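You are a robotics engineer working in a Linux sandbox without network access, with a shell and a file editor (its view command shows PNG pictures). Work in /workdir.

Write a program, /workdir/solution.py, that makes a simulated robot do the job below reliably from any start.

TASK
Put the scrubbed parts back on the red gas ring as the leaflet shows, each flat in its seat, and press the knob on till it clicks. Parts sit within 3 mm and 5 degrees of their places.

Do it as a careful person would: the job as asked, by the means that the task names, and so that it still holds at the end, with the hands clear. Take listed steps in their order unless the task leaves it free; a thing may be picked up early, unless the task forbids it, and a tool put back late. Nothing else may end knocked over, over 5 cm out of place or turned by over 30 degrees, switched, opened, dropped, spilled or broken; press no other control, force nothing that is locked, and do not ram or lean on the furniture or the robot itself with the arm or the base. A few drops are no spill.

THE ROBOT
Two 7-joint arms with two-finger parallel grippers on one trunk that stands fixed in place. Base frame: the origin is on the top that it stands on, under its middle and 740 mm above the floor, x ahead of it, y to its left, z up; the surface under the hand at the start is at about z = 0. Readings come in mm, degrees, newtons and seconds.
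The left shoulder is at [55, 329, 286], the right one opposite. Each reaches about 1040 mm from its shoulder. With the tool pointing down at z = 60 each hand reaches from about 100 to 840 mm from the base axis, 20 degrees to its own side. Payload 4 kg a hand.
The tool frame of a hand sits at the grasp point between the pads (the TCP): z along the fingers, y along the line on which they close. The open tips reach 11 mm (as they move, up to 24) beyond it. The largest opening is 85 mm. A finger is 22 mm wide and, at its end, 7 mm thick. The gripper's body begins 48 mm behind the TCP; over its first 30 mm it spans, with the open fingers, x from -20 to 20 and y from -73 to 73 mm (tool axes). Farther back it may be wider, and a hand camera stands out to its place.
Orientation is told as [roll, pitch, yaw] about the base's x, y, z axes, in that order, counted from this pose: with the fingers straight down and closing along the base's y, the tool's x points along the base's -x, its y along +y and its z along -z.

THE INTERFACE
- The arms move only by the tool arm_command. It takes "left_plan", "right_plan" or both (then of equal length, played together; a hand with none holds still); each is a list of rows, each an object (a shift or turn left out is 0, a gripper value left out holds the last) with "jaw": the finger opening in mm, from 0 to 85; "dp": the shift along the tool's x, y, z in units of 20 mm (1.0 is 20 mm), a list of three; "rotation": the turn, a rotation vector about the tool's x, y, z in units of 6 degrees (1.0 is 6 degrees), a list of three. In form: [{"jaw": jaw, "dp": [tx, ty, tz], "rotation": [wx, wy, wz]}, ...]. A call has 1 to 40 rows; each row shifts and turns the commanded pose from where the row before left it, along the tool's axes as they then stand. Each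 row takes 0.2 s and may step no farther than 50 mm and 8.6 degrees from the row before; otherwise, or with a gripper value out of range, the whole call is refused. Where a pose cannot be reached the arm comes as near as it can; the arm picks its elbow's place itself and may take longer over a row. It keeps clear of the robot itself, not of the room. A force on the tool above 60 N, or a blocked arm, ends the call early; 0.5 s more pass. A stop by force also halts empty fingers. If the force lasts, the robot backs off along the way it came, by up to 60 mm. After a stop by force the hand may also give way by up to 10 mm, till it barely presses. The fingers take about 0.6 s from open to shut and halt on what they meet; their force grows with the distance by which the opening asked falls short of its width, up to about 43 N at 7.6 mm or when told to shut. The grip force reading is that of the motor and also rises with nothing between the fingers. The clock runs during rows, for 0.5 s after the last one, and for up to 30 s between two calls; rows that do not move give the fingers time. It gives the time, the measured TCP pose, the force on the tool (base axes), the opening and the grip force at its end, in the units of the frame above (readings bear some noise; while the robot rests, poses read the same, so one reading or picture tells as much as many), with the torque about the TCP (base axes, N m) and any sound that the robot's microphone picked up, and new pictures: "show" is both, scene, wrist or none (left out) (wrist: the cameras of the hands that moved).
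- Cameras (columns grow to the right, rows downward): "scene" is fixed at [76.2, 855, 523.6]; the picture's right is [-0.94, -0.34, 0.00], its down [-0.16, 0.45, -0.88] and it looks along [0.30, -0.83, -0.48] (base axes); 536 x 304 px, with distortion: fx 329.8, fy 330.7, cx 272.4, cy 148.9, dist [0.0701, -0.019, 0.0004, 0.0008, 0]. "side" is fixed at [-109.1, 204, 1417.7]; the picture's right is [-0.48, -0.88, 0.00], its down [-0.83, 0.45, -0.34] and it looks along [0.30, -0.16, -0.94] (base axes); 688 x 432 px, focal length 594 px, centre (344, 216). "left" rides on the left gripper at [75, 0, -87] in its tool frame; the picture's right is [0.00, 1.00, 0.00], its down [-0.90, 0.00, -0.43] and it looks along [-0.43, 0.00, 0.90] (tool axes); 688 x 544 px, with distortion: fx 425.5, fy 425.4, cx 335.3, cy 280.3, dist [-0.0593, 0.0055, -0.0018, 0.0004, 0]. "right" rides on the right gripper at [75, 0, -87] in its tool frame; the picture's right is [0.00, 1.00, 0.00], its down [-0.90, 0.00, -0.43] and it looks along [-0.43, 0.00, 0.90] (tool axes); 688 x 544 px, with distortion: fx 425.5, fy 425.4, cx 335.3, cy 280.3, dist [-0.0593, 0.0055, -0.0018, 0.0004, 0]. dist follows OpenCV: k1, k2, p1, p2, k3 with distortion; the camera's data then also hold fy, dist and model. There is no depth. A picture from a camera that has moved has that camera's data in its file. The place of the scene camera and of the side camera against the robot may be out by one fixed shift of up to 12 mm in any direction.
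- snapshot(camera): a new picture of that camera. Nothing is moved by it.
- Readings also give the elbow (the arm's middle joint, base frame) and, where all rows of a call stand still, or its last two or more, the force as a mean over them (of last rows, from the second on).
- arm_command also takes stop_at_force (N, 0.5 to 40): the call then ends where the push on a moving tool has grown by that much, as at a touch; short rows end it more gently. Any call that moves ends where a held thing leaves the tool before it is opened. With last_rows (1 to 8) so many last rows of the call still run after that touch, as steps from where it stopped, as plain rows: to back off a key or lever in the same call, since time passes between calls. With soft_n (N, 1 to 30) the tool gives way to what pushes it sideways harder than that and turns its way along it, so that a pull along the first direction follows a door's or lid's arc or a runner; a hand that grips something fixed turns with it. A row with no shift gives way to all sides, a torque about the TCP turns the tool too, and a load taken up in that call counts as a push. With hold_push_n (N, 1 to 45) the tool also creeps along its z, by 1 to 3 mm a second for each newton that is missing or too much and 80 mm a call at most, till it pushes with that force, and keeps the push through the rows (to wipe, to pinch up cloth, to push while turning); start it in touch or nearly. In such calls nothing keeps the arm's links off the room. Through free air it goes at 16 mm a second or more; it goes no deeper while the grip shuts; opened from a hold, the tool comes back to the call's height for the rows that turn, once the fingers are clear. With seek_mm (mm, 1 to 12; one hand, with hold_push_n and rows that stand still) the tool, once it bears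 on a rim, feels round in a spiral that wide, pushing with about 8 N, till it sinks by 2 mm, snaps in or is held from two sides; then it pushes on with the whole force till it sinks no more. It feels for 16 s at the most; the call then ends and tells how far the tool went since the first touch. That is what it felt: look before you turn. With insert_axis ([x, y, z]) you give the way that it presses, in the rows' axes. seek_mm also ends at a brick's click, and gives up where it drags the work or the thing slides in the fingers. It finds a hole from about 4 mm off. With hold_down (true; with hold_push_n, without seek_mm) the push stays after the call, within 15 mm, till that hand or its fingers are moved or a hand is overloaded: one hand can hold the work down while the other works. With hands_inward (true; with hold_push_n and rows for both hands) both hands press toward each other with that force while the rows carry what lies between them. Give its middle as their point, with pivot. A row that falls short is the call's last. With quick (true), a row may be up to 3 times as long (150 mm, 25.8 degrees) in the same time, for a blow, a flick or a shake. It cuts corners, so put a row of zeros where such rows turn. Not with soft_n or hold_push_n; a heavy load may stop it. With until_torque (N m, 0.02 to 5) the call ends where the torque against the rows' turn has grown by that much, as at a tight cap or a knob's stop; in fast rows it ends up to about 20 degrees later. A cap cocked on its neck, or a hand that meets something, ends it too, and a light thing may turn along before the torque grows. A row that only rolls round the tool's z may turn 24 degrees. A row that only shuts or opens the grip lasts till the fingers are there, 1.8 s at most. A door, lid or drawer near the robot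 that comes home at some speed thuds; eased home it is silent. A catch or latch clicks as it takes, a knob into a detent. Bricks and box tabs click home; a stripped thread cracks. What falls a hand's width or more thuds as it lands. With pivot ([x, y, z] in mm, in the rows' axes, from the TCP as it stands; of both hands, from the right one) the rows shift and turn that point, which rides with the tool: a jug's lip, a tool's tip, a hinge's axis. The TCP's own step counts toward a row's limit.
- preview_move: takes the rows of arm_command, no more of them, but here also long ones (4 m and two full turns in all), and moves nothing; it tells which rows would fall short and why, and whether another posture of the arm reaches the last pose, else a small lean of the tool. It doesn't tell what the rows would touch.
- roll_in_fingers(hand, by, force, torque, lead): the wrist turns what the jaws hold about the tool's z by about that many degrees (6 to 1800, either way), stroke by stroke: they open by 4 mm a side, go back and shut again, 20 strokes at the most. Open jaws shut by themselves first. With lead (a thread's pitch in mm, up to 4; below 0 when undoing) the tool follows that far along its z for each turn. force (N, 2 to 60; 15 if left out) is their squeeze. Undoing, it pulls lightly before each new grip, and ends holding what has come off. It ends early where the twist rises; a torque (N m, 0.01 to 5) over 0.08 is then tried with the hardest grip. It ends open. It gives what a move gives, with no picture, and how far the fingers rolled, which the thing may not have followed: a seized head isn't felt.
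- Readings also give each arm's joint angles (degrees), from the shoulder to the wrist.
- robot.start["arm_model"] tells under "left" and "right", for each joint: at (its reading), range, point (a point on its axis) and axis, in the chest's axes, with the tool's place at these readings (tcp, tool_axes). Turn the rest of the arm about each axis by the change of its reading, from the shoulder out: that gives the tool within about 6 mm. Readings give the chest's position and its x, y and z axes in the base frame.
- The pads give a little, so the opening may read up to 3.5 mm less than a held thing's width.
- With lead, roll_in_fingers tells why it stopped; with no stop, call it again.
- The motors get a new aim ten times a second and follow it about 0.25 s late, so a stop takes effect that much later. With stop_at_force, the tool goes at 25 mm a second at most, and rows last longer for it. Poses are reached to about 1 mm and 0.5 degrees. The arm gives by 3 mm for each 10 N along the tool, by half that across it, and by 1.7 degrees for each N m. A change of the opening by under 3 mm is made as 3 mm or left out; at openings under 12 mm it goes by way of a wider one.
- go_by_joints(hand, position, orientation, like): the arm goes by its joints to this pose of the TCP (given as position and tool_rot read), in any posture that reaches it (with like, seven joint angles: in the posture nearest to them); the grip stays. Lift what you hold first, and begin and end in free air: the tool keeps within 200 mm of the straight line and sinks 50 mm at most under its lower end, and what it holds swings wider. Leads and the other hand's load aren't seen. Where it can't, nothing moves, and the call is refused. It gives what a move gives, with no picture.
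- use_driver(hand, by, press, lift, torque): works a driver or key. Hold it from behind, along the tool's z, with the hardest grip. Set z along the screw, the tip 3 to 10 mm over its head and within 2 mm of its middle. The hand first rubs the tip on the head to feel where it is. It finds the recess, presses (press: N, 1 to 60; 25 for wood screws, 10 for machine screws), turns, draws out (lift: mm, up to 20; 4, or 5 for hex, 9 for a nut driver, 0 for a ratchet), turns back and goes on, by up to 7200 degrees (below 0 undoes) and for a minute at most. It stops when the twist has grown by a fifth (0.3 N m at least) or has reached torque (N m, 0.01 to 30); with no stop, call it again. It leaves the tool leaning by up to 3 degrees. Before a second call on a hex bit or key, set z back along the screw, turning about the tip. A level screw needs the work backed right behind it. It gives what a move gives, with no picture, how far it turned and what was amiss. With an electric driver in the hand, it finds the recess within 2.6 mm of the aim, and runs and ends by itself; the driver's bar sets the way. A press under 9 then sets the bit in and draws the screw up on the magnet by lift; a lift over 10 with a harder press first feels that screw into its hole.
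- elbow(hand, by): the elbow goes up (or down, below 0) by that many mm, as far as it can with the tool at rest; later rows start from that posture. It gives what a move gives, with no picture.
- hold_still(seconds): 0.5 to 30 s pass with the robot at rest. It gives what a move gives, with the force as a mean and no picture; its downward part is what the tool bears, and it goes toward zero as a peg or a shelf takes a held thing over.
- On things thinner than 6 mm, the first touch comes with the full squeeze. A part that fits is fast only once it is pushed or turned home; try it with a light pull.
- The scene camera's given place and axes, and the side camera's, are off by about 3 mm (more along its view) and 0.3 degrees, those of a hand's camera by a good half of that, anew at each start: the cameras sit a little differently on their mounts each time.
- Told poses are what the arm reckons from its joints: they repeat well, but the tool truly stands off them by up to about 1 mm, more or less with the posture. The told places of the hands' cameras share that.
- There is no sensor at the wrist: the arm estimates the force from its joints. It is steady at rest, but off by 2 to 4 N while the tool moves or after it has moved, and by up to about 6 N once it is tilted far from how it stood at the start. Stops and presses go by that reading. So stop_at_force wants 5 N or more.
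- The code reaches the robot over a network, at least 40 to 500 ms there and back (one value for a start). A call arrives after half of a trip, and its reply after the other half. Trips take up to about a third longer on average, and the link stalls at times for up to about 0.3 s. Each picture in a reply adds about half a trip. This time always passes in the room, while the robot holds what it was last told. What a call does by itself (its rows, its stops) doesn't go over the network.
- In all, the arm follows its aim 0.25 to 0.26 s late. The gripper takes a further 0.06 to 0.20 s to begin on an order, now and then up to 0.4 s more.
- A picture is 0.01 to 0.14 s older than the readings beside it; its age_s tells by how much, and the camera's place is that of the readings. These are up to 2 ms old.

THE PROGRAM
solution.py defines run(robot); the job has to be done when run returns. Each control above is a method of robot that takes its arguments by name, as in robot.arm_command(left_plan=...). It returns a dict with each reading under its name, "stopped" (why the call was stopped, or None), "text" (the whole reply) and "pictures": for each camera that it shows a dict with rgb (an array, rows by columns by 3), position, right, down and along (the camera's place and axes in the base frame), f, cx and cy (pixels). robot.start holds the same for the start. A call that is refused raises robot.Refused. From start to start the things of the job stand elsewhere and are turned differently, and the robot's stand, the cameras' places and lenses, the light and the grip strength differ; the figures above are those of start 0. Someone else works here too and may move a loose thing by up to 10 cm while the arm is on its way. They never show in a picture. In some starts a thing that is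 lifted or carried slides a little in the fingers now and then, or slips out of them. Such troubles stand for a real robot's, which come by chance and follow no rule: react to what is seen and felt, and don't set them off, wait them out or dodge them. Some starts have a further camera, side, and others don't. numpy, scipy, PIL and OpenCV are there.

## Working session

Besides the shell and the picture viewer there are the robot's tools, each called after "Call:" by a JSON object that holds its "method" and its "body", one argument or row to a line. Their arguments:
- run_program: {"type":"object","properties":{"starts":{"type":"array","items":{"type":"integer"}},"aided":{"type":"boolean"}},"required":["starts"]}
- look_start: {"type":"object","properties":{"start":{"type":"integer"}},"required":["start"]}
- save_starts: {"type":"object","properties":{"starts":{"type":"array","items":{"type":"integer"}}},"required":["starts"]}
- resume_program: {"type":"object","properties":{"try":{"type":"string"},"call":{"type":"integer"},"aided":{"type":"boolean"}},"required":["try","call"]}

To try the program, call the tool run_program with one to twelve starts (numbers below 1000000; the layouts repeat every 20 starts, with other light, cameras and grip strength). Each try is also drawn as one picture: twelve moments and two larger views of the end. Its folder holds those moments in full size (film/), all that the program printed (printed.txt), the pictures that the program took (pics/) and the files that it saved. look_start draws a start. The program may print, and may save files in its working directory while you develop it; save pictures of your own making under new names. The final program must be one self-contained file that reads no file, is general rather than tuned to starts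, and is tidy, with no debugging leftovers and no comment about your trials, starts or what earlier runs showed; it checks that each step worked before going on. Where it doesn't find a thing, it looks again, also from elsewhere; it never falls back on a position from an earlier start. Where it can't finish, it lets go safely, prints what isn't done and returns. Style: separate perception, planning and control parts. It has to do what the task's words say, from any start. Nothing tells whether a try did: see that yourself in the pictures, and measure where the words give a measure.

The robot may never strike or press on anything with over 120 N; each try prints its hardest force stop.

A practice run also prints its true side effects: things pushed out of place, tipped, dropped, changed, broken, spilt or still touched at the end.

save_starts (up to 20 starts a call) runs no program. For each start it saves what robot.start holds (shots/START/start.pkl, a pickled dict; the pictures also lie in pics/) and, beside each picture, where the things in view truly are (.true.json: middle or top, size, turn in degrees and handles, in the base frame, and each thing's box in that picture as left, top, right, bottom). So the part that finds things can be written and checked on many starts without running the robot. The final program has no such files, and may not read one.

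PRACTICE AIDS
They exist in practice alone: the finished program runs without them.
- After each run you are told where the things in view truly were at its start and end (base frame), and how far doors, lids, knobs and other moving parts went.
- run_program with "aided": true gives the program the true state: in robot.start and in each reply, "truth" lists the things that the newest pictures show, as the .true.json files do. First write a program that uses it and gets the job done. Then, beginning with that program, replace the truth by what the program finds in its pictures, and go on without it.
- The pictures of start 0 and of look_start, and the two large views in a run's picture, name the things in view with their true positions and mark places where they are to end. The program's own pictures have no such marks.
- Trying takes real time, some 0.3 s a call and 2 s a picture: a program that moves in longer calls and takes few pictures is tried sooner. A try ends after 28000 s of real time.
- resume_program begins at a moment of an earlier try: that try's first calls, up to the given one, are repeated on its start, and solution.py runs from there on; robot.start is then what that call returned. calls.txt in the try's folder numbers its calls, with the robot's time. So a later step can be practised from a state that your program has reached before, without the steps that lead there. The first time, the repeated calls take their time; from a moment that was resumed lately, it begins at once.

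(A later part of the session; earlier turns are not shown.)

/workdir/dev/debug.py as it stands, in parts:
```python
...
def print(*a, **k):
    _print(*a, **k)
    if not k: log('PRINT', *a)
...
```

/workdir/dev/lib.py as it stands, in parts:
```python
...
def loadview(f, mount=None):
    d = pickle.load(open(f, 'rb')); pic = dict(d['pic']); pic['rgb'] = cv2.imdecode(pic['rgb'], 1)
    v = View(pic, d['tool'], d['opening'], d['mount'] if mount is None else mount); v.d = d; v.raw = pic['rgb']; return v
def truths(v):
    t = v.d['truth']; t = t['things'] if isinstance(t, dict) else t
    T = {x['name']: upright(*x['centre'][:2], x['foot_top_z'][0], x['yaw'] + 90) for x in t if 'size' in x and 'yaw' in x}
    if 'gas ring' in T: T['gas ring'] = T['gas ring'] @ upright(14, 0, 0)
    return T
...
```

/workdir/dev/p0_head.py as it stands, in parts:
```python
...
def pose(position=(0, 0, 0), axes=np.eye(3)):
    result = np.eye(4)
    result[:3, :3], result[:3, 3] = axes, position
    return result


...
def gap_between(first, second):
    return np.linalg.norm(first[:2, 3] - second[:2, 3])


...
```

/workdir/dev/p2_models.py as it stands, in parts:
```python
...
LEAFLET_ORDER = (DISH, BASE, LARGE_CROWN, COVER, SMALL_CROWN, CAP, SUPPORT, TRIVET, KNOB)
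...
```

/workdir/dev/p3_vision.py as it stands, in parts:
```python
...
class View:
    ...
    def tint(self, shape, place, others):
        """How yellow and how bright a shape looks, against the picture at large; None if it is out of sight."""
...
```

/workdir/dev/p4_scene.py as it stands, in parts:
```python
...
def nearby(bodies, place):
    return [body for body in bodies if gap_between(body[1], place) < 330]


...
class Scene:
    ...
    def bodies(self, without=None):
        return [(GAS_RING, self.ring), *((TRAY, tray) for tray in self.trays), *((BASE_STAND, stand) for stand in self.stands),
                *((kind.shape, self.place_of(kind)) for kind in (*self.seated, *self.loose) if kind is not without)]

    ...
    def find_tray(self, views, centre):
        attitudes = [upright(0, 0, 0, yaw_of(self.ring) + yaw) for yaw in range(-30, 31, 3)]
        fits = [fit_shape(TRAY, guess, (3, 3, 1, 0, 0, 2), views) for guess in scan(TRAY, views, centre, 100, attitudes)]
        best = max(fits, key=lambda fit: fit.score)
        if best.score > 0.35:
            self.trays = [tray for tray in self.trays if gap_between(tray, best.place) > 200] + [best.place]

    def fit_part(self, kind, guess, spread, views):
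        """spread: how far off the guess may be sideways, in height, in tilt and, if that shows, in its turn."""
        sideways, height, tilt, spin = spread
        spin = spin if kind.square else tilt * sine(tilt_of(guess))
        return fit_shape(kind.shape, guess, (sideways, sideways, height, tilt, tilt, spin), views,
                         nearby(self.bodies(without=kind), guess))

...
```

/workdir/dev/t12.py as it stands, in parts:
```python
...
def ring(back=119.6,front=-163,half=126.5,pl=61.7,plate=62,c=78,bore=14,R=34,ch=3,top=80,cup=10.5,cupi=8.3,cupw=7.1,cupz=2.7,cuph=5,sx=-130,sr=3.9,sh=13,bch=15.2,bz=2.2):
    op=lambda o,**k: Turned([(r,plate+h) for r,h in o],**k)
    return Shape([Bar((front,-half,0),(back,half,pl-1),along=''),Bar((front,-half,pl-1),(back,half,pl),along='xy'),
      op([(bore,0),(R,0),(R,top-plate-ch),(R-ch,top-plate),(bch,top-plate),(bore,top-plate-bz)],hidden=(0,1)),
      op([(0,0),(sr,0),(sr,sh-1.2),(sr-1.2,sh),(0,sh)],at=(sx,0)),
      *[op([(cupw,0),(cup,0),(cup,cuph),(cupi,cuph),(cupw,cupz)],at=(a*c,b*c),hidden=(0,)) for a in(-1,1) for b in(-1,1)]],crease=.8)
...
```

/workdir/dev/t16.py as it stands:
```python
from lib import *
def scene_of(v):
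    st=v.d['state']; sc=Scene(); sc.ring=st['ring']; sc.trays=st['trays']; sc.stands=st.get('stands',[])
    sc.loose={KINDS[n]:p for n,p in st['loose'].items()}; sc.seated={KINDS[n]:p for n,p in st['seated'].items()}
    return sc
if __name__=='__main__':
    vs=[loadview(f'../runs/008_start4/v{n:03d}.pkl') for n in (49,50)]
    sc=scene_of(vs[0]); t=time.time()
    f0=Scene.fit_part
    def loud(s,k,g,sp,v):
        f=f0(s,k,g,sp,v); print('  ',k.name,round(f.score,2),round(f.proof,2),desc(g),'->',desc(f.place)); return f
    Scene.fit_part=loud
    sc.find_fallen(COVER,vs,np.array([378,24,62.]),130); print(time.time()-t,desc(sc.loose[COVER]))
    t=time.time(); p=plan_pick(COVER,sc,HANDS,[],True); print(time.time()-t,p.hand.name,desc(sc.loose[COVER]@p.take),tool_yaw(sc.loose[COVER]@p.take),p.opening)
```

```bash
cd /workdir/runs; sed -n '/== install burner base/,/== install large/p' 010_start9/log.txt | grep -v "    fit" | cut -c1-200 | head -120
```

```text
== install burner base
PLAN burner base right part [ 249.44 -283.14    4.21] yaw 12.37 tilt 0.26 tool yaw -28 slant 15 lean 15 open 41.0 True 0.1s
  [l t=107.6 [349.4, 500.0, 240.6] [0.2, -0.2, 80.1] err [-0.6, 0.0, 0.6, 0.2, 0.2, 0.1] F [-0.4, -1.8, 0.7] jaw 85.0 J [-5, 8, 29, 111, -4, 61, 136]   ]
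  [r t=110.3 [272.3, -294.3, 130.0] [-0.1, 14.8, -27.6] err [0.1, 1.1, 0.0, -0.2, 0.1, 0.1] F [-1.1, -0.3, 0.7] jaw 40.2 J [-4, 15, -4, 131, -8, 47, 158]   ]
  [view 22 right t=110.3 cpu=14] TRUE burner base [261.0, 265.0, 22.0] tilt 0
  [r t=111.9 [258.4, -290.3, 77.3] [0.5, 15.2, -27.5] err [-0.3, -0.8, 0.3, 0.4, -0.1, -0.0] F [-1.6, 0.8, 1.0] jaw 40.2 J [-5, 23, -6, 137, -10, 33, 161]   ]
  [view 23 right t=111.9 cpu=14] TRUE burner base [261.0, 265.0, 22.0] tilt 0
  BOOK burner base [ 270.9  -395.03    4.23] yaw 0.07 tilt 0.05
PRINT Setback: the burner base isn't where it was
== install burner base
PLAN burner base right part [ 270.9  -395.03    4.23] yaw 12.37 tilt 0.05 tool yaw -58 slant 10 lean 10 open 41.0 True 0.0s
  [r t=115.2 [280.0, -408.6, 130.5] [-0.3, 9.8, -57.7] err [-0.4, 1.3, 0.5, -0.3, 0.1, -0.0] F [0.4, -0.5, 0.7] jaw 40.2 J [-21, 14, 7, 132, -9, 44, 157]   ]
  [view 24 right t=115.2 cpu=15] TRUE burner base [261.0, 265.0, 22.0] tilt 0
PRINT Setback: the burner base isn't where it was
== search burner base
  [r t=117.9 [270.8, -414.6, 238.5] [0.1, 10.1, -90.0] err [-0.1, -0.9, -0.4, 0.1, -0.1, -0.0] F [-0.1, 2.7, 1.2] jaw 85.0 J [-23, -3, 10, 124, -9, 64, 128]   ]
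  [view 25 right t=117.9 cpu=15] TRUE burner base [261.0, 265.0, 22.0] tilt 0
  [r t=120.6 [233.6, -357.0, 213.2] [0.1, -10.2, -45.1] err [0.7, 0.0, -0.1, -0.1, -0.2, -0.1] F [0.3, 0.4, 1.9] jaw 85.0 J [-8, -18, -8, 140, 6, 51, 132]   ]
  [view 26 right t=120.6 cpu=15] TRUE burner base [261.0, 265.0, 22.0] tilt 0
  [r t=124.1 [304.8, -353.8, 213.3] [-0.1, -10.1, -129.8] err [-0.6, 0.1, 0.0, -0.0, 0.1, 0.2] F [-1.4, -0.7, 0.7] jaw 85.0 J [-17, 5, -22, 122, 10, 61, 40]   ]
  [view 27 right t=124.1 cpu=15] TRUE burner base [261.0, 265.0, 22.0] tilt 0
  [r t=146.3 [240.2, -498.5, 239.2] [0.0, 9.9, -90.1] err [0.2, 0.2, 0.3, -0.1, 0.0, -0.1] F [1.0, 1.9, 0.6] jaw 85.0 J [-43, 2, 8, 119, -7, 67, 145]   ]
  [view 28 right t=146.3 cpu=34] TRUE burner base [261.0, 265.0, 22.0] tilt 0
  [r t=149.0 [201.9, -441.5, 213.5] [0.1, -10.0, -45.1] err [-0.1, 0.5, 0.2, 0.1, -0.1, -0.1] F [1.4, 0.0, 1.2] jaw 85.0 J [-33, -20, 2, 141, 3, 49, 168]   ]
  [view 29 right t=149.0 cpu=34] TRUE burner base [261.0, 265.0, 22.0] tilt 0
  [r t=152.5 [274.6, -439.3, 212.1] [-0.2, -10.0, -130.0] err [0.1, -0.5, -1.2, 0.1, 0.2, -0.0] F [-0.5, -3.0, -0.2] jaw 85.0 J [-42, 2, -27, 125, 12, 58, 58]   ]
  [view 30 right t=152.5 cpu=34] TRUE burner base [261.0, 265.0, 22.0] tilt 0
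  [r t=166.5 [239.8, -258.2, 239.0] [0.0, 10.0, -89.9] err [-0.2, 0.5, 0.1, -0.0, 0.0, 0.1] F [1.6, 0.1, -0.4] jaw 85.0 J [-31, -14, -27, 131, -18, 64, 103]   ]
  [view 31 right t=166.5 cpu=46] TRUE burner base [261.0, 265.0, 22.0] tilt 0
  [r t=169.1 [201.6, -201.9, 213.7] [0.2, -10.1, -45.0] err [-0.4, 0.1, 0.4, 0.1, -0.2, 0.0] F [1.4, 0.1, 0.7] jaw 85.0 J [-21, -19, -58, 133, -8, 56, 103]   ]
  [view 32 right t=169.1 cpu=46] TRUE burner base [261.0, 265.0, 22.0] tilt 0
  [r t=172.6 [275.0, -198.7, 212.8] [0.1, -10.4, -129.9] err [0.5, 0.1, -0.5, -0.4, 0.2, 0.1] F [-0.9, -0.1, -0.6] jaw 85.0 J [-84, -32, -88, 118, -25, 73, 58]   ]
  [view 33 right t=172.6 cpu=46] TRUE burner base [261.0, 265.0, 22.0] tilt 0
  [r t=194.9 [449.0, -498.4, 238.0] [0.1, 10.0, -89.9] err [-1.0, -0.2, -0.9, 0.0, -0.1, 0.1] F [-1.1, 1.7, 0.4] jaw 85.0 J [-175, -33, -120, 91, -35, 82, 151]   ]
  [view 34 right t=194.9 cpu=65] TRUE burner base [261.0, 265.0, 22.0] tilt 0
  [r t=197.5 [410.9, -440.9, 213.2] [0.3, -9.8, -45.4] err [0.2, -0.2, 0.3, 0.4, -0.1, -0.3] F [1.4, -0.8, -1.7] jaw 85.0 J [-147, -17, -118, 115, -16, 48, 172]   ]
  [view 35 right t=197.5 cpu=65] TRUE burner base [261.0, 265.0, 22.0] tilt 0
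  [r t=201.0 [486.2, -437.1, 212.2] [0.1, -10.2, -130.1] err [0.5, 0.3, -0.7, -0.2, 0.1, -0.1] F [0.6, 0.1, -0.3] jaw 85.0 J [-150, -46, -104, 90, -35, 78, 97]   ]
  [view 36 right t=201.0 cpu=65] TRUE burner base [261.0, 265.0, 22.0] tilt 0
  [r t=224.0 [449.1, -259.1, 240.2] [0.1, 10.3, -89.7] err [-0.9, -0.4, 1.3, 0.3, -0.1, 0.3] F [-0.1, -1.5, 1.5] jaw 85.0 J [-134, -28, -113, 101, -36, 75, 122]   ]
  [view 37 right t=224.0 cpu=86] TRUE burner base [261.0, 265.0, 22.0] tilt 0
  [r t=226.7 [412.3, -202.0, 212.9] [-0.1, -10.3, -45.1] err [0.3, -0.0, -0.4, -0.3, -0.1, -0.1] F [0.2, 1.3, -0.4] jaw 85.0 J [-107, -24, -114, 110, -16, 55, 133]   ]
  [view 38 right t=226.7 cpu=86] TRUE burner base [261.0, 265.0, 22.0] tilt 0
  [r t=230.1 [484.9, -199.2, 212.9] [-0.2, -10.1, -130.0] err [0.4, -0.4, -0.4, 0.0, 0.2, -0.0] F [-0.9, -1.1, 0.9] jaw 85.0 J [-124, -49, -104, 84, -38, 87, 69]   ]
  [view 39 right t=230.1 cpu=86] TRUE burner base [261.0, 265.0, 22.0] tilt 0
  [r t=250.5 [239.2, -25.6, 239.4] [0.2, 10.1, -89.8] err [-0.8, 0.0, 0.1, 0.1, -0.2, 0.2] F [2.0, -0.3, 0.4] jaw 85.0 J [-62, -23, -92, 114, -36, 64, 75]   ]
  [view 40 right t=250.5 cpu=103] TRUE burner base [261.0, 265.0, 22.0] tilt 0
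  [r t=253.2 [221.5, 19.7, 219.4] [-0.3, -9.8, -45.0] err [1.0, 0.2, -0.1, -0.1, 0.4, -0.1] F [1.1, -2.1, 0.8] jaw 85.0 J [-66, -34, -110, 100, -23, 70, 96]   ]
  [view 41 right t=253.2 cpu=103] TRUE burner base [261.0, 265.0, 22.0] tilt 0
  [r t=256.6 [256.9, 20.6, 220.0] [0.2, -9.9, -130.4] err [-0.8, -0.5, 0.5, -0.1, -0.2, -0.4] F [0.4, -0.5, -0.6] jaw 85.0 J [-79, -48, -96, 91, -42, 92, 35]   ]
  [view 42 right t=256.6 cpu=104] TRUE burner base [261.0, 265.0, 22.0] tilt 0
  [r t=277.1 [450.8, -24.9, 239.6] [0.1, 10.0, -89.6] err [0.8, 0.7, 0.3, 0.0, -0.1, 0.4] F [0.7, -0.8, 0.3] jaw 85.0 J [-111, -39, -112, 87, -46, 79, 94]   ]
  [view 43 right t=277.1 cpu=122] TRUE burner base [261.0, 265.0, 22.0] tilt 0
  [r t=279.7 [430.3, 20.5, 219.3] [0.1, -9.7, -45.0] err [-0.2, 1.0, -0.2, 0.3, 0.1, 0.0] F [0.8, 0.3, -0.2] jaw 85.0 J [-100, -44, -116, 80, -31, 75, 117]   ]
  [view 44 right t=279.7 cpu=122] TRUE burner base [261.0, 265.0, 22.0] tilt 0
  [r t=283.2 [467.6, 20.4, 219.2] [0.3, -10.0, -130.1] err [-0.1, -0.7, -0.3, -0.2, -0.2, -0.0] F [0.8, -0.2, -1.7] jaw 85.0 J [-114, -58, -106, 59, -48, 102, 41]   ]
  [view 45 right t=283.2 cpu=122] TRUE burner base [261.0, 265.0, 22.0] tilt 0
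  [r t=310.0 [348.9, -500.2, 240.2] [-0.3, 0.2, -80.2] err [-1.1, -0.2, 0.2, 0.1, 0.3, -0.2] F [1.6, 2.1, 1.3] jaw 85.0 J [-158, -20, -108, 109, -20, 66, 157]   ]
  [l t=312.6 [239.8, 258.1, 239.2] [0.0, 9.9, 89.7] err [-0.2, -0.6, 0.3, 0.1, -0.0, -0.3] F [0.9, -0.1, 2.0] jaw 85.0 J [12, -13, 5, 132, -10, 60, 88]   ]
  [view 46 left t=312.6 cpu=145] TRUE burner base [261.0, 265.0, 22.0] tilt 0
  [l t=315.2 [202.5, 201.6, 213.6] [-0.3, -10.0, 45.4] err [0.5, -0.4, 0.3, -0.2, -0.2, 0.3] F [0.1, 0.3, 2.0] jaw 85.0 J [28, -8, -25, 133, 8, 56, 77]   ]
  [view 47 left t=315.2 cpu=145] TRUE burner base [261.0, 265.0, 22.0] tilt 0
  [l t=318.7 [274.7, 199.2, 213.3] [0.2, -10.0, 129.9] err [0.2, 0.4, 0.0, -0.1, 0.2, -0.1] F [-1.0, -1.3, 1.1] jaw 85.0 J [19, 8, -17, 119, 5, 64, 12]   ]
  [view 48 left t=318.7 cpu=145] TRUE burner base [261.0, 265.0, 22.0] tilt 0
  BOOK burner base [260.73 265.45   3.92] yaw 0.00 tilt 0.32
== install burner base
PLAN burner base left part [260.73 265.45   3.92] yaw -1.78 tilt 0.32 tool yaw 23 slant 10 lean 10 open 41.0 True 0.1s
  [l t=325.9 [277.3, 272.5, 130.5] [0.5, 10.5, 23.3] err [-0.3, 0.1, 0.5, 0.3, 0.3, -0.0] F [0.3, -1.2, 2.6] jaw 41.3 J [-1, 14, -10, 132, -4, 43, 151]   ]
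  [view 49 left t=325.9 cpu=148] TRUE burner base [261.0, 265.0, 22.0] tilt 0
  [l t=327.4 [268.1, 268.4, 77.2] [0.0, 9.9, 23.3] err [-0.1, -0.1, -0.1, 0.1, -0.1, 0.1] F [-0.4, -1.4, 1.4] jaw 41.3 J [0, 22, -11, 138, -3, 28, 149]   ]
  [view 50 left t=327.4 cpu=148] TRUE burner base [261.0, 265.0, 22.0] tilt 0
  [l t=329.5 [265.1, 267.4, 53.3] [0.0, 9.8, 23.3] err [0.7, 0.4, -0.5, 0.1, -0.1, 0.1] F [0.2, -0.6, 1.3] jaw 41.3 J [1, 27, -10, 140, -2, 22, 148]   ]
  [l t=331.5 [265.1, 267.5, 53.5] [-0.4, 9.8, 23.2] err [0.0, 0.1, 0.2, -0.4, -0.2, -0.0] F [-0.8, -0.5, 2.6] jaw 30.1 J [0, 26, -11, 141, -2, 21, 149]   ]
  [l t=335.9 [371.3, 3.2, 153.5] [0.0, 9.9, 24.9] err [-0.7, -0.5, -1.1, 0.0, -0.1, -0.2] F [-0.3, 0.2, -0.4] jaw 30.1 J [30, 32, -16, 95, -1, 57, 112]   ]
  [view 51 left t=335.9 cpu=148] TRUE burner base [366.0, 1.0, 123.0] tilt 0
    held burner base 0.63 [366.34   1.53 104.41] yaw -0.10 tilt 0.26 [-1.34  0.01  0.48  0.18  0.23  0.  ]
    ring 0.72 [ 0.16 -0.06 -0.44 -0.01 -0.11 -0.04]
== lower burner base
  [l t=337.5 [372.9, 3.9, 132.0] [0.0, 9.9, 24.9] err [-0.2, 0.1, 0.3, 0.2, 0.3, -0.1] F [0.2, -1.0, 1.4] jaw 30.1 J [30, 34, -16, 96, 0, 54, 112]   ]
  [view 52 left t=337.5 cpu=148] TRUE burner base [368.0, 1.0, 101.0] tilt 0
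    held burner base 0.7 [367.79   2.27  82.62] yaw -0.10 tilt 0.28 [-0.14  0.04 -0.29 -0.    0.04  0.  ]
    ring 0.77 [-0.18 -0.05 -0.19 -0.12  0.04 -0.  ]
  [l t=340.3 [373.2, 3.5, 115.0] [-0.4, 9.9, 24.8] err [0.0, -0.5, 1.3, -0.0, -0.0, -0.2] F [-1.3, -1.0, 3.7] jaw 30.1 J [30, 36, -16, 98, 0, 51, 112]   ]
  [l t=341.1 [373.2, 3.5, 115.0] [-0.4, 9.9, 24.8] err [0.0, 0.0, 0.0, 0.0, 0.0, 0.0] F [-1.2, -1.1, 4.0] jaw 30.1 J [30, 36, -16, 98, 0, 51, 112]   ]
  [view 53 left t=341.1 cpu=148] TRUE burner base [368.0, 1.0, 84.0] tilt 0
    held burner base 0.7 [368.25   1.87  65.53] yaw -0.13 tilt 0.11 [ 0.02  0.31 -0.08  0.09 -0.11 -0.  ]
    ring 0.77 [-0.12  0.25 -0.43 -0.11  0.01 -0.03]
    misfit burner base [0.49 0.14 0.  ] [ 0.04 -0.48 -0.04]
== release burner base
  [l t=342.8 [373.1, 3.5, 113.6] [-0.4, 9.9, 24.8] err [-0.1, 0.0, -1.4, 0.0, 0.0, 0.0] F [-0.4, -1.3, 2.1] jaw 34.3 J [30, 36, -16, 98, 0, 51, 112]   ]
  [l t=344.2 [373.0, 4.0, 133.8] [-0.5, 9.8, 24.8] err [-0.1, 0.5, 0.7, -0.0, -0.1, 0.0] F [0.1, -1.4, 0.1] jaw 34.3 J [29, 34, -16, 96, 0, 54, 112]   ]
  [l t=345.7 [372.9, 3.3, 162.5] [-0.4, 9.9, 25.0] err [-0.2, -0.2, -0.6, -0.0, 0.0, 0.2] F [-0.2, -1.2, 1.2] jaw 84.7 J [30, 32, -16, 94, -2, 58, 113]   ]
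  [view 54 left t=345.7 cpu=148] TRUE burner base [368.0, 1.0, 84.0] tilt 0
    ring 0.7 [-0.02  0.03 -0.63  0.01 -0.13 -0.05]
    misfit burner base [0.51 0.23 0.  ] [ 0.12 -0.49  0.16]
== install large crown
```

```bash
cd /workdir/runs; for s in 9 13 14 17 18 19; do echo start $s; grep "^==\|PRINT\|BOOK" 010_start$s/log.txt | grep -v "lower\|release" | cut -c1-90 | tr '\n' ';' | cut -c1-1800; echo; done
```

```text
start 9
== prepare;== survey right;  BOOK pan support [ 434.79 -308.68    4.03] yaw 12.39 tilt 0.21;  BOOK large crown [ 247.81 -283.23    3.51] yaw 0.11 tilt 0.16;  BOOK burner base [ 249.44 -283.14    4.21] yaw 0.11 tilt 0.26;== survey left;  BOOK control knob [368.64 409.87   4.26] yaw 0.07 tilt 0.07;  BOOK pot trivet [279.63 382.97   3.75] yaw -1.84 tilt 0.10;  BOOK drip dish [439.64 284.72   3.86] yaw 0.07 tilt 0.08;  BOOK burner cap [425.73 408.44   3.69] yaw 0.07 tilt 0.04;  BOOK small crown [490.53 405.98   4.24] yaw 0.07 tilt 0.03;== install drip dish;== install burner base;  BOOK burner base [ 270.9  -395.03    4.23] yaw 0.07 tilt 0.05;PRINT Setback: the burner base isn't where it was;== install burner base;PRINT Setback: the burner base isn't where it was;== search burner base;  BOOK burner base [260.73 265.45   3.92] yaw 0.00 tilt 0.32;== install burner base;== install large crown;PRINT Setback: the fingers got no hold of the large crown;== install large crown;== search cover ring;  BOOK cover ring [ 274.66 -405.73    2.12] yaw -0.02 tilt 0.50;== install cover ring;== install small crown;== install burner cap;PRINT Setback: the fingers got no hold of the burner cap;== install burner cap;== install pan support;== install pot trivet;== install control knob;PRINT Setback: the fingers got no hold of the control knob;== install control knob;== press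 control knob;== inspect;PRINT All parts are seated and the knob has clicked on.;

start 13
== prepare;== survey right;  BOOK pan support [ 431.09 -245.42    3.89] yaw 13.31 tilt 0.11;  BOOK large crown [ 243.57 -222.81    3.26] yaw 0.10 tilt 0.38;== survey left;  BOOK drip dish [441.84 330.77   3.71] yaw 0.32 tilt 0.12;  BOOK control knob [362.7  451.14   3.81] yaw 0.32 tilt 0.04;  BOOK pot trivet [275.57 418.31   3.53] yaw 1.98 tilt 0.11;  BOOK burner cap [419.78 453.39   3.34] yaw 0.32 tilt 0.06;  BOOK burner base [264.62 299.62   3.75] yaw 0.32 tilt 0.14;  BOOK small crown [484.66 455.21   3.77] yaw 0.32 tilt 0.03;== install drip dish;== install burner base;== install large crown;== search cover ring;  BOOK cover ring [ 272.6  -345.68    2.23] yaw -0.01 tilt 0.36;== install cover ring;== install small crown;== install burner cap;== install pan support;== install pot trivet;== install control knob;== press control knob;== inspect;PRINT All parts are seated and the knob has clicked on.;

start 14
== prepare;== survey right;  BOOK pan support [ 428.44 -292.07    4.11] yaw 10.13 tilt 0.09;  BOOK cover ring [ 264.53 -382.42    3.56] yaw -1.87 tilt 0.13;  BOOK large crown [ 242.58 -259.23    3.83] yaw -1.87 tilt 0.28;== survey left;  BOOK control knob [360.13 417.14   4.23] yaw -1.83 tilt 0.09;  BOOK drip dish [418.74 285.63   3.95] yaw -1.83 tilt 0.08;  BOOK burner cap [416.8  410.16   3.71] yaw -1.83 tilt 0.02;  BOOK burner base [238.85 283.61   4.07] yaw -1.83 tilt 0.13;  BOOK small crown [481.06 401.41   4.08] yaw -1.83 tilt 0.15;== install drip dish;PRINT Setback: the drip dish isn't seen in the fingers;== set_down;== inspect;== install drip dish;PRINT Setback: the drip dish isn't seen in the fingers;== set_down;== inspect;== install drip dish;PRINT Setback: stopped in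 row 6 (left hand): the held thing left the tool; the commanded p;== set_down;== search drip dish;  BOOK drip dish [389.5  300.66   4.15] yaw -0.00 tilt 0.17;== inspect;== install drip dish;PRINT Setback: the drip dish isn't seen in the fingers;== set_down;== inspect;== install drip dish;PRINT Setback: the drip dish isn't seen in the fingers;== set_down;== inspect;== install drip dish;== install burner base;== install large crown;== install cover ring;== install small crown;== install burner cap;== install pan support;PRINT Setback: the pan support has slipped;== set_down;== inspect;== install pan support;  BOOK pan support [ 356.8  -304.49    3.97] yaw -45.66 tilt 0.07;== search pot trivet;  BOOK pot trivet [268.3  397.25  25.94] yaw -4.54 tilt 167.45;== install pot trivet;== turn_over pot trivet;PRINT Setback: the pot trivet doesn't sit right;== inspect;== install pot trivet;== install control knob;== press control knob;== inspect;PRINT All parts are seated and the knob has clicked on.;

start 17
== prepare;== survey right;  BOOK pan support [ 392.35 -248.46    3.43] yaw 8.11 tilt 0.09;  BOOK cover ring [ 225.42 -332.94    3.65] yaw 0.35 tilt 0.19;  BOOK large crown [ 207.69 -208.94    3.43] yaw 0.35 tilt 0.41;  BOOK burner base [ 209.21 -209.2     4.3 ] yaw 0.35 tilt 0.05;== survey left;  BOOK drip dish [397.87 324.82   4.02] yaw -0.12 tilt 0.07;  BOOK control knob [323.18 448.08   3.92] yaw -0.12 tilt 0.06;  BOOK pot trivet [234.92 418.38   3.93] yaw -0.13 tilt 0.11;  BOOK burner cap [380.43 448.24   3.4 ] yaw -0.12 tilt 0.08;  BOOK small crown [445.26 447.66   3.96] yaw -0.12 tilt 0.05;== install drip dish;== install burner base;PRINT Setback: the burner base isn't where it was;== search burner base;  BOOK burner base [219.69 300.6    4.42] yaw 0.01 tilt 0.30;== install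 burner base;== install large crown;== install cover ring;PRINT Setback: the fingers got no hold of the cover ring;== install cover ring;PRINT Setback: the fingers got no hold of the cover ring;== install cover ring;== install small crown;== install burner cap;== install pan support;== install pot trivet;== install control knob;== press control knob;== inspect;PRINT All parts are seated and the knob has clicked on.;

start 18
== prepare;== survey right;  BOOK pan support [ 403.42 -208.51    3.96] yaw 10.45 tilt 0.06;  BOOK cover ring [ 240.12 -299.56    4.  ] yaw 0.67 tilt 0.26;  BOOK large crown [ 217.62 -176.63    4.15] yaw 0.67 tilt 0.12;  BOOK burner base [ 218.79 -176.46    4.33] yaw 0.67 tilt 0.10;== survey left;  BOOK drip dish [385.95 394.56   4.16] yaw 0.88 tilt 0.11;  BOOK control knob [303.48 512.49   4.31] yaw 0.88 tilt 0.08;  BOOK pot trivet [217.47 477.2    4.12] yaw 3.57 tilt 0.14;  BOOK burner cap [360.44 516.31   3.9 ] yaw 0.88 tilt 0.05;  BOOK small crown [425.12 520.05   4.27] yaw 0.88 tilt 0.09;== install drip dish;== install burner base;PRINT Setback: the burner base isn't where it was;== search burner base;  BOOK burner base [209.16 359.1    4.17] yaw 0.03 tilt 0.43;== install burner base;== install large crown;== install cover ring;PRINT Setback: the fingers got no hold of the cover ring;== install cover ring;== install small crown;== install burner cap;== install pan support;== install pot trivet;== install control knob;== press control knob;== inspect;PRINT All parts are seated and the knob has clicked on.;

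start 19
== prepare;== survey right;  BOOK pan support [ 437.86 -313.11    3.54] yaw 10.87 tilt 0.13;  BOOK large crown [ 251.34 -282.6     3.33] yaw 0.16 tilt 0.53;  BOOK burner base [ 252.87 -282.51    4.06] yaw 0.16 tilt 0.09;== survey left;  BOOK control knob [357.97 420.81   4.12] yaw -0.05 tilt 0.08;  BOOK drip dish [426.35 294.23   4.12] yaw -0.05 tilt 0.22;  BOOK burner cap [415.05 418.14   3.57] yaw -0.05 tilt 0.09;  BOOK small crown [479.79 414.45   4.01] yaw -0.05 tilt 0.06;== install drip dish;PRINT Setback: the drip dish isn't seen in the fingers;== set_down;== search drip dish;  BOOK drip dish [293.24 317.17  29.78] yaw 0.11 tilt 18.89;== inspect;== install drip dish;== install burner base;  BOOK burner base [ 271.87 -394.29    4.17] yaw -0.05 tilt 0.07;PRINT Setback: the burner base isn't where it was;== install burner base;PRINT Setback: the burner base isn't where it was;== search burner base;  BOOK burner base [247.16 279.07   4.25] yaw -0.00 tilt 0.20;== install burner base;== install large crown;== search cover ring;  BOOK cover ring [ 276.14 -405.17    3.77] yaw -0.01 tilt 0.27;== install cover ring;== install small crown;== install burner cap;== install pan support;== search pot trivet;  BOOK pot trivet [269.33 395.25   3.95] yaw -3.36 tilt 0.18;== install pot trivet;== install control knob;== press control knob;== inspect;PRINT All parts are seated and the knob has clicked on.;
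```

```bash
cd /workdir/dev; grep -n "survey" ../runs/008_start0/log.txt | cut -c1-40; grep -n "view" ../runs/008_start0/log.txt | head -16; cat > t18.py <<'EOF'
from t16 import *
import sys
def truth_all(vs):
    T={}
    for v in vs: T.update(truths(v))
    return T
for run in sys.argv[1:]:
    for ns in ((7,8),(14,15)):
        vs=[loadview(f'../runs/{run}/v{n:03d}.pkl') for n in ns]; T=truth_all(vs)
        sc=scene_of(vs[0]); sc.loose={}; sc.stands=[]
        side=1 if vs[0].d['hand']=='left' else -1
        centre=sc.ring[:3,3]+(-15,side*320,0); sc.find_tray(vs,centre)
        out=[]
        for k in LEAFLET_ORDER:
            if k.name in T and gap_between(T[k.name],pose(centre))<230:
                f=sc.fit_part(k,T[k.name],(2,.7,.3,3),vs)
                tints=[v.tint(k.shape,f.place,nearby(sc.bodies(k),f.place)) for v in vs]
                out.append(f'{k.name[-6:]} {f.score:.2f} y{np.median([t[0] for t in tints]):.2f} b{np.median([t[1] for t in tints]):.2f}')
        print(run,' | '.join(out),flush=True)
EOF
(python3 t18.py 010_start9 010_start10 010_start11 010_start12 010_start13 > /tmp/a.txt 2>&1 & python3 t18.py 010_start14 010_start16 010_start17 010_start18 010_start19 > /tmp/b.txt 2>&1; wait); cat /tmp/a.txt /tmp/b.txt
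```

```text
25:survey {'pan support': '[ 457.   -303
52:survey {'pan support': '[ 457.   -303
4:  [view 1 right t=27.4 cpu=1]
6:  [view 2 right t=29.9 cpu=2]
8:  [view 3 right t=31.6 cpu=2]
10:  [view 4 right t=33.9 cpu=2]
12:  [view 5 right t=35.9 cpu=2]
14:  [view 6 right t=38.2 cpu=2]
17:  [view 7 right t=41.6 cpu=3]
19:  [view 8 right t=43.7 cpu=3]
28:  [view 9 left t=59.3 cpu=14]
30:  [view 10 left t=61.0 cpu=14]
32:  [view 11 left t=63.3 cpu=14]
34:  [view 12 left t=65.4 cpu=14]
36:  [view 13 left t=67.7 cpu=14]
39:  [view 14 left t=71.0 cpu=14]
41:  [view 15 left t=73.1 cpu=14]
55:  [view 16 left t=82.3 cpu=19]
010_start9  crown 0.75 y0.50 b0.61 | r ring 0.79 y-0.01 b0.60 | upport 0.88 y0.01 b0.28
010_start9 p dish 0.81 y0.08 b0.51 | r base 0.75 y0.01 b0.86 |  crown 0.72 y0.61 b0.42 | er cap 0.78 y0.01 b0.22 | trivet 0.81 y-0.03 b1.08 | l knob 0.82 y0.00 b0.30
010_start10  crown 0.63 y0.52 b0.45 | r ring 0.75 y-0.00 b0.49 | upport 0.86 y0.00 b0.28
010_start10 p dish 0.85 y0.09 b0.51 | r base 0.73 y0.02 b0.94 |  crown 0.65 y0.55 b0.42 | er cap 0.73 y0.02 b0.24 | trivet 0.77 y-0.01 b1.06 | l knob 0.80 y0.02 b0.33
010_start11  crown 0.76 y0.48 b0.58 | r ring 0.80 y0.00 b0.55 | upport 0.89 y0.01 b0.29
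010_start11 p dish 0.74 y0.06 b0.50 | r base 0.61 y0.01 b0.81 |  crown 0.59 y0.60 b0.42 | er cap 0.68 y-0.01 b0.26 | trivet 0.76 y-0.03 b1.15 | l knob 0.78 y-0.01 b0.33
010_start12  crown 0.66 y0.50 b0.47 | r ring 0.75 y0.01 b0.60 | upport 0.87 y0.02 b0.29
010_start12 p dish 0.77 y0.06 b0.56 | r base 0.68 y0.02 b0.89 |  crown 0.61 y0.54 b0.42 | er cap 0.72 y-0.00 b0.25 | trivet 0.78 y-0.02 b1.09 | l knob 0.82 y0.00 b0.33
010_start13  crown 0.70 y0.50 b0.58 | r ring 0.74 y0.01 b0.56 | upport 0.87 y0.02 b0.29
010_start13 p dish 0.86 y0.08 b0.49 | r base 0.77 y0.02 b0.90 |  crown 0.70 y0.59 b0.40 | er cap 0.78 y0.03 b0.21 | trivet 0.81 y-0.03 b1.11 | l knob 0.82 y0.00 b0.31
010_start14  crown 0.73 y0.48 b0.58 | r ring 0.78 y-0.00 b0.54 | upport 0.88 y0.00 b0.28
010_start14 p dish 0.81 y0.06 b0.54 | r base 0.71 y0.01 b0.82 |  crown 0.67 y0.59 b0.42 | er cap 0.78 y-0.00 b0.23 | trivet 0.82 y-0.02 b1.06 | l knob 0.81 y-0.00 b0.32
010_start16  crown 0.72 y0.49 b0.61 | r ring 0.76 y0.01 b0.53 | upport 0.85 y0.02 b0.29
010_start16 p dish 0.75 y0.07 b0.52 | r base 0.69 y0.01 b0.90 |  crown 0.66 y0.62 b0.41 | er cap 0.74 y0.01 b0.23 | trivet 0.79 y-0.02 b1.08 | l knob 0.78 y-0.00 b0.29
010_start17  crown 0.76 y0.48 b0.49 | r ring 0.78 y-0.00 b0.48 | upport 0.86 y0.01 b0.27
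010_start17 p dish 0.86 y0.09 b0.49 | r base 0.76 y0.02 b0.88 |  crown 0.70 y0.56 b0.42 | er cap 0.76 y0.02 b0.23 | trivet 0.80 y-0.02 b1.12 | l knob 0.81 y0.01 b0.32
010_start18  crown 0.69 y0.50 b0.47 | r ring 0.78 y0.00 b0.52 | upport 0.87 y0.01 b0.29
010_start18 p dish 0.83 y0.08 b0.50 | r base 0.76 y0.01 b0.95 |  crown 0.66 y0.61 b0.39 | er cap 0.77 y0.04 b0.20 | trivet 0.81 y-0.01 b1.02 | l knob 0.82 y0.02 b0.30
010_start19  crown 0.79 y0.46 b0.60 | r ring 0.83 y-0.01 b0.57 | upport 0.86 y0.01 b0.27
010_start19 p dish 0.78 y0.05 b0.52 | r base 0.70 y-0.00 b0.85 |  crown 0.71 y0.58 b0.43 | er cap 0.74 y-0.00 b0.24 | trivet 0.83 y-0.05 b1.06 | l knob 0.82 y-0.01 b0.30
```

```bash
cd /workdir/runs; sed -n '/== survey left/,/== install/p' 010_start14/log.txt | cut -c1-150; sed -n '/== survey right/,/view 9/p' 010_start9/log.txt | cut -c1-150
```

```text
== survey left
  [l t=77.2 [419.6, 355.1, 248.5] [0.1, 10.1, 75.2] err [0.5, 0.3, -0.3, -0.1, 0.1, 0.2] F [-1.0, -1.6, -1.1] jaw 85.3 J [-3, 14, 11, 103, -12, 69, 12
  [view 14 left t=77.2 cpu=10] 
  [l t=79.7 [315.4, 355.2, 248.3] [-0.4, 9.9, 104.5] err [0.1, 0.4, -0.5, 0.2, -0.4, -0.4] F [0.8, -2.1, 1.7] jaw 85.3 J [-3, -4, 14, 123, -10, 61, 98
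  [view 15 left t=79.7 cpu=10] 
    fit drip dish 0.81 0.78 [418.74 285.63   3.95] yaw -1.83 tilt 0.08 [ 0.05  1.27 -0.05  0.04  0.07  0.  ]
    fit burner base 0.71 0.69 [238.85 283.61   4.07] yaw -1.83 tilt 0.13 [ 0.17 -0.75  0.07  0.04  0.12  0.  ]
    fit small crown 0.67 0.63 [481.06 401.41   4.08] yaw -1.83 tilt 0.15 [-0.63  0.05  0.08  0.14 -0.05 -0.  ]
    fit burner cap 0.78 0.71 [416.8  410.16   3.71] yaw -1.83 tilt 0.02 [ 1.12 -0.2  -0.29 -0.02  0.    0.  ]
    fit burner cap 0.6 0.54 [360.19 419.02   4.66] yaw -1.83 tilt 0.06 [-1.5  -0.34  0.66  0.06 -0.01  0.  ]
    fit burner cap 0.49 0.45 [485.47 403.85   4.39] yaw -1.83 tilt 0.05 [ 0.78 -0.51  0.39  0.03 -0.04  0.  ]
    fit burner cap 0.42 0.39 [225.95 279.93   3.89] yaw -1.83 tilt 0.04 [-0.73  1.57 -0.11 -0.03 -0.02  0.  ]
    fit pot trivet 0.82 0.81 [268.94 398.78   4.18] yaw -7.28 tilt 0.07 [-1.75 -1.58  0.18  0.06 -0.03 -5.45]
    fit control knob 0.62 0.56 [416.03 408.55   3.29] yaw -1.83 tilt 0.03 [ 0.34  1.19 -0.71 -0.03  0.    0.  ]
    fit control knob 0.82 0.73 [360.13 417.14   4.23] yaw -1.83 tilt 0.09 [-1.56  0.78  0.23 -0.01 -0.09 -0.  ]
    fit control knob 0.48 0.44 [482.89 402.71   3.39] yaw -1.83 tilt 0.06 [ 1.2   1.35 -0.61 -0.06 -0.    0.  ]
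    fit control knob 0.44 0.4 [226.82 281.66   4.35] yaw -1.83 tilt 0.06 [ 0.14  0.3   0.35 -0.01 -0.06 -0.  ]
  BOOK control knob [360.13 417.14   4.23] yaw -1.83 tilt 0.09
  BOOK drip dish [418.74 285.63   3.95] yaw -1.83 tilt 0.08
  BOOK burner cap [416.8  410.16   3.71] yaw -1.83 tilt 0.02
  BOOK burner base [238.85 283.61   4.07] yaw -1.83 tilt 0.13
  BOOK small crown [481.06 401.41   4.08] yaw -1.83 tilt 0.15
== install drip dish
== survey right
  [r t=47.8 [407.0, -335.1, 248.0] [0.1, 10.4, -74.9] err [-0.6, -0.5, -0.8, 0.4, 0.0, 0.1] F [-0.1, 1.4, 0.8] jaw 85.0 J [-10, 12, -1, 106, -10, 67, 
  [view 7 right t=47.8 cpu=2] 
  [r t=49.8 [303.8, -334.2, 248.6] [0.0, 9.8, -105.3] err [0.0, 0.4, -0.2, -0.2, 0.1, -0.3] F [2.3, 0.6, 1.5] jaw 85.0 J [-12, -5, 1, 124, -11, 61, 94
  [view 8 right t=49.8 cpu=2] 
    fit burner base 0.49 0.48 [ 249.44 -283.14    4.21] yaw 0.11 tilt 0.26 [-1.76  1.03  0.21  0.01 -0.26 -0.  ]
    fit burner base 0.43 0.43 [ 277.79 -399.37    4.63] yaw 0.11 tilt 0.44 [-1.4   0.8   0.63 -0.44 -0.03  0.  ]
    fit large crown 0.75 0.73 [ 247.81 -283.23    3.51] yaw 0.11 tilt 0.16 [ 0.61  0.93 -0.49 -0.06  0.15  0.  ]
    fit large crown 0.44 0.43 [ 278.61 -400.75    4.12] yaw 0.11 tilt 0.33 [-0.58 -0.59  0.12 -0.27  0.19  0.  ]
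    fit cover ring 0.79 0.76 [ 274.68 -405.26    3.44] yaw 0.11 tilt 0.14 [-0.52 -1.1  -0.56  0.12  0.08 -0.  ]
    fit cover ring 0.42 0.41 [ 248.86 -283.14    5.35] yaw 0.11 tilt 0.18 [ 1.67  1.02  1.35 -0.04  0.17 -0.  ]
    fit pan support 0.88 0.76 [ 434.79 -308.68    4.03] yaw 12.39 tilt 0.21 [-0.4  -0.52  0.03  0.17 -0.12  2.28]
  BOOK pan support [ 434.79 -308.68    4.03] yaw 12.39 tilt 0.21
  BOOK large crown [ 247.81 -283.23    3.51] yaw 0.11 tilt 0.16
  BOOK burner base [ 249.44 -283.14    4.21] yaw 0.11 tilt 0.26
  [r t=59.5 [351.0, -500.4, 240.3] [0.0, -0.1, -79.8] err [1.0, -0.4, 0.3, -0.1, -0.0, 0.2] F [0.1, 1.1, -0.1] jaw 85.0 J [-21, 8, 11, 111, -2, 61, 13
  [l t=62.7 [375.5, 1.6, 259.1] [0.2, 10.5, -0.4] err [-1.9, -0.2, -0.1, 0.2, 0.5, -0.4] F [0.7, -1.0, 1.9] jaw 85.0 J [21, 32, -35, 79, 10, 81, 126] 
  [view 9 left t=62.7 cpu=10] 
```

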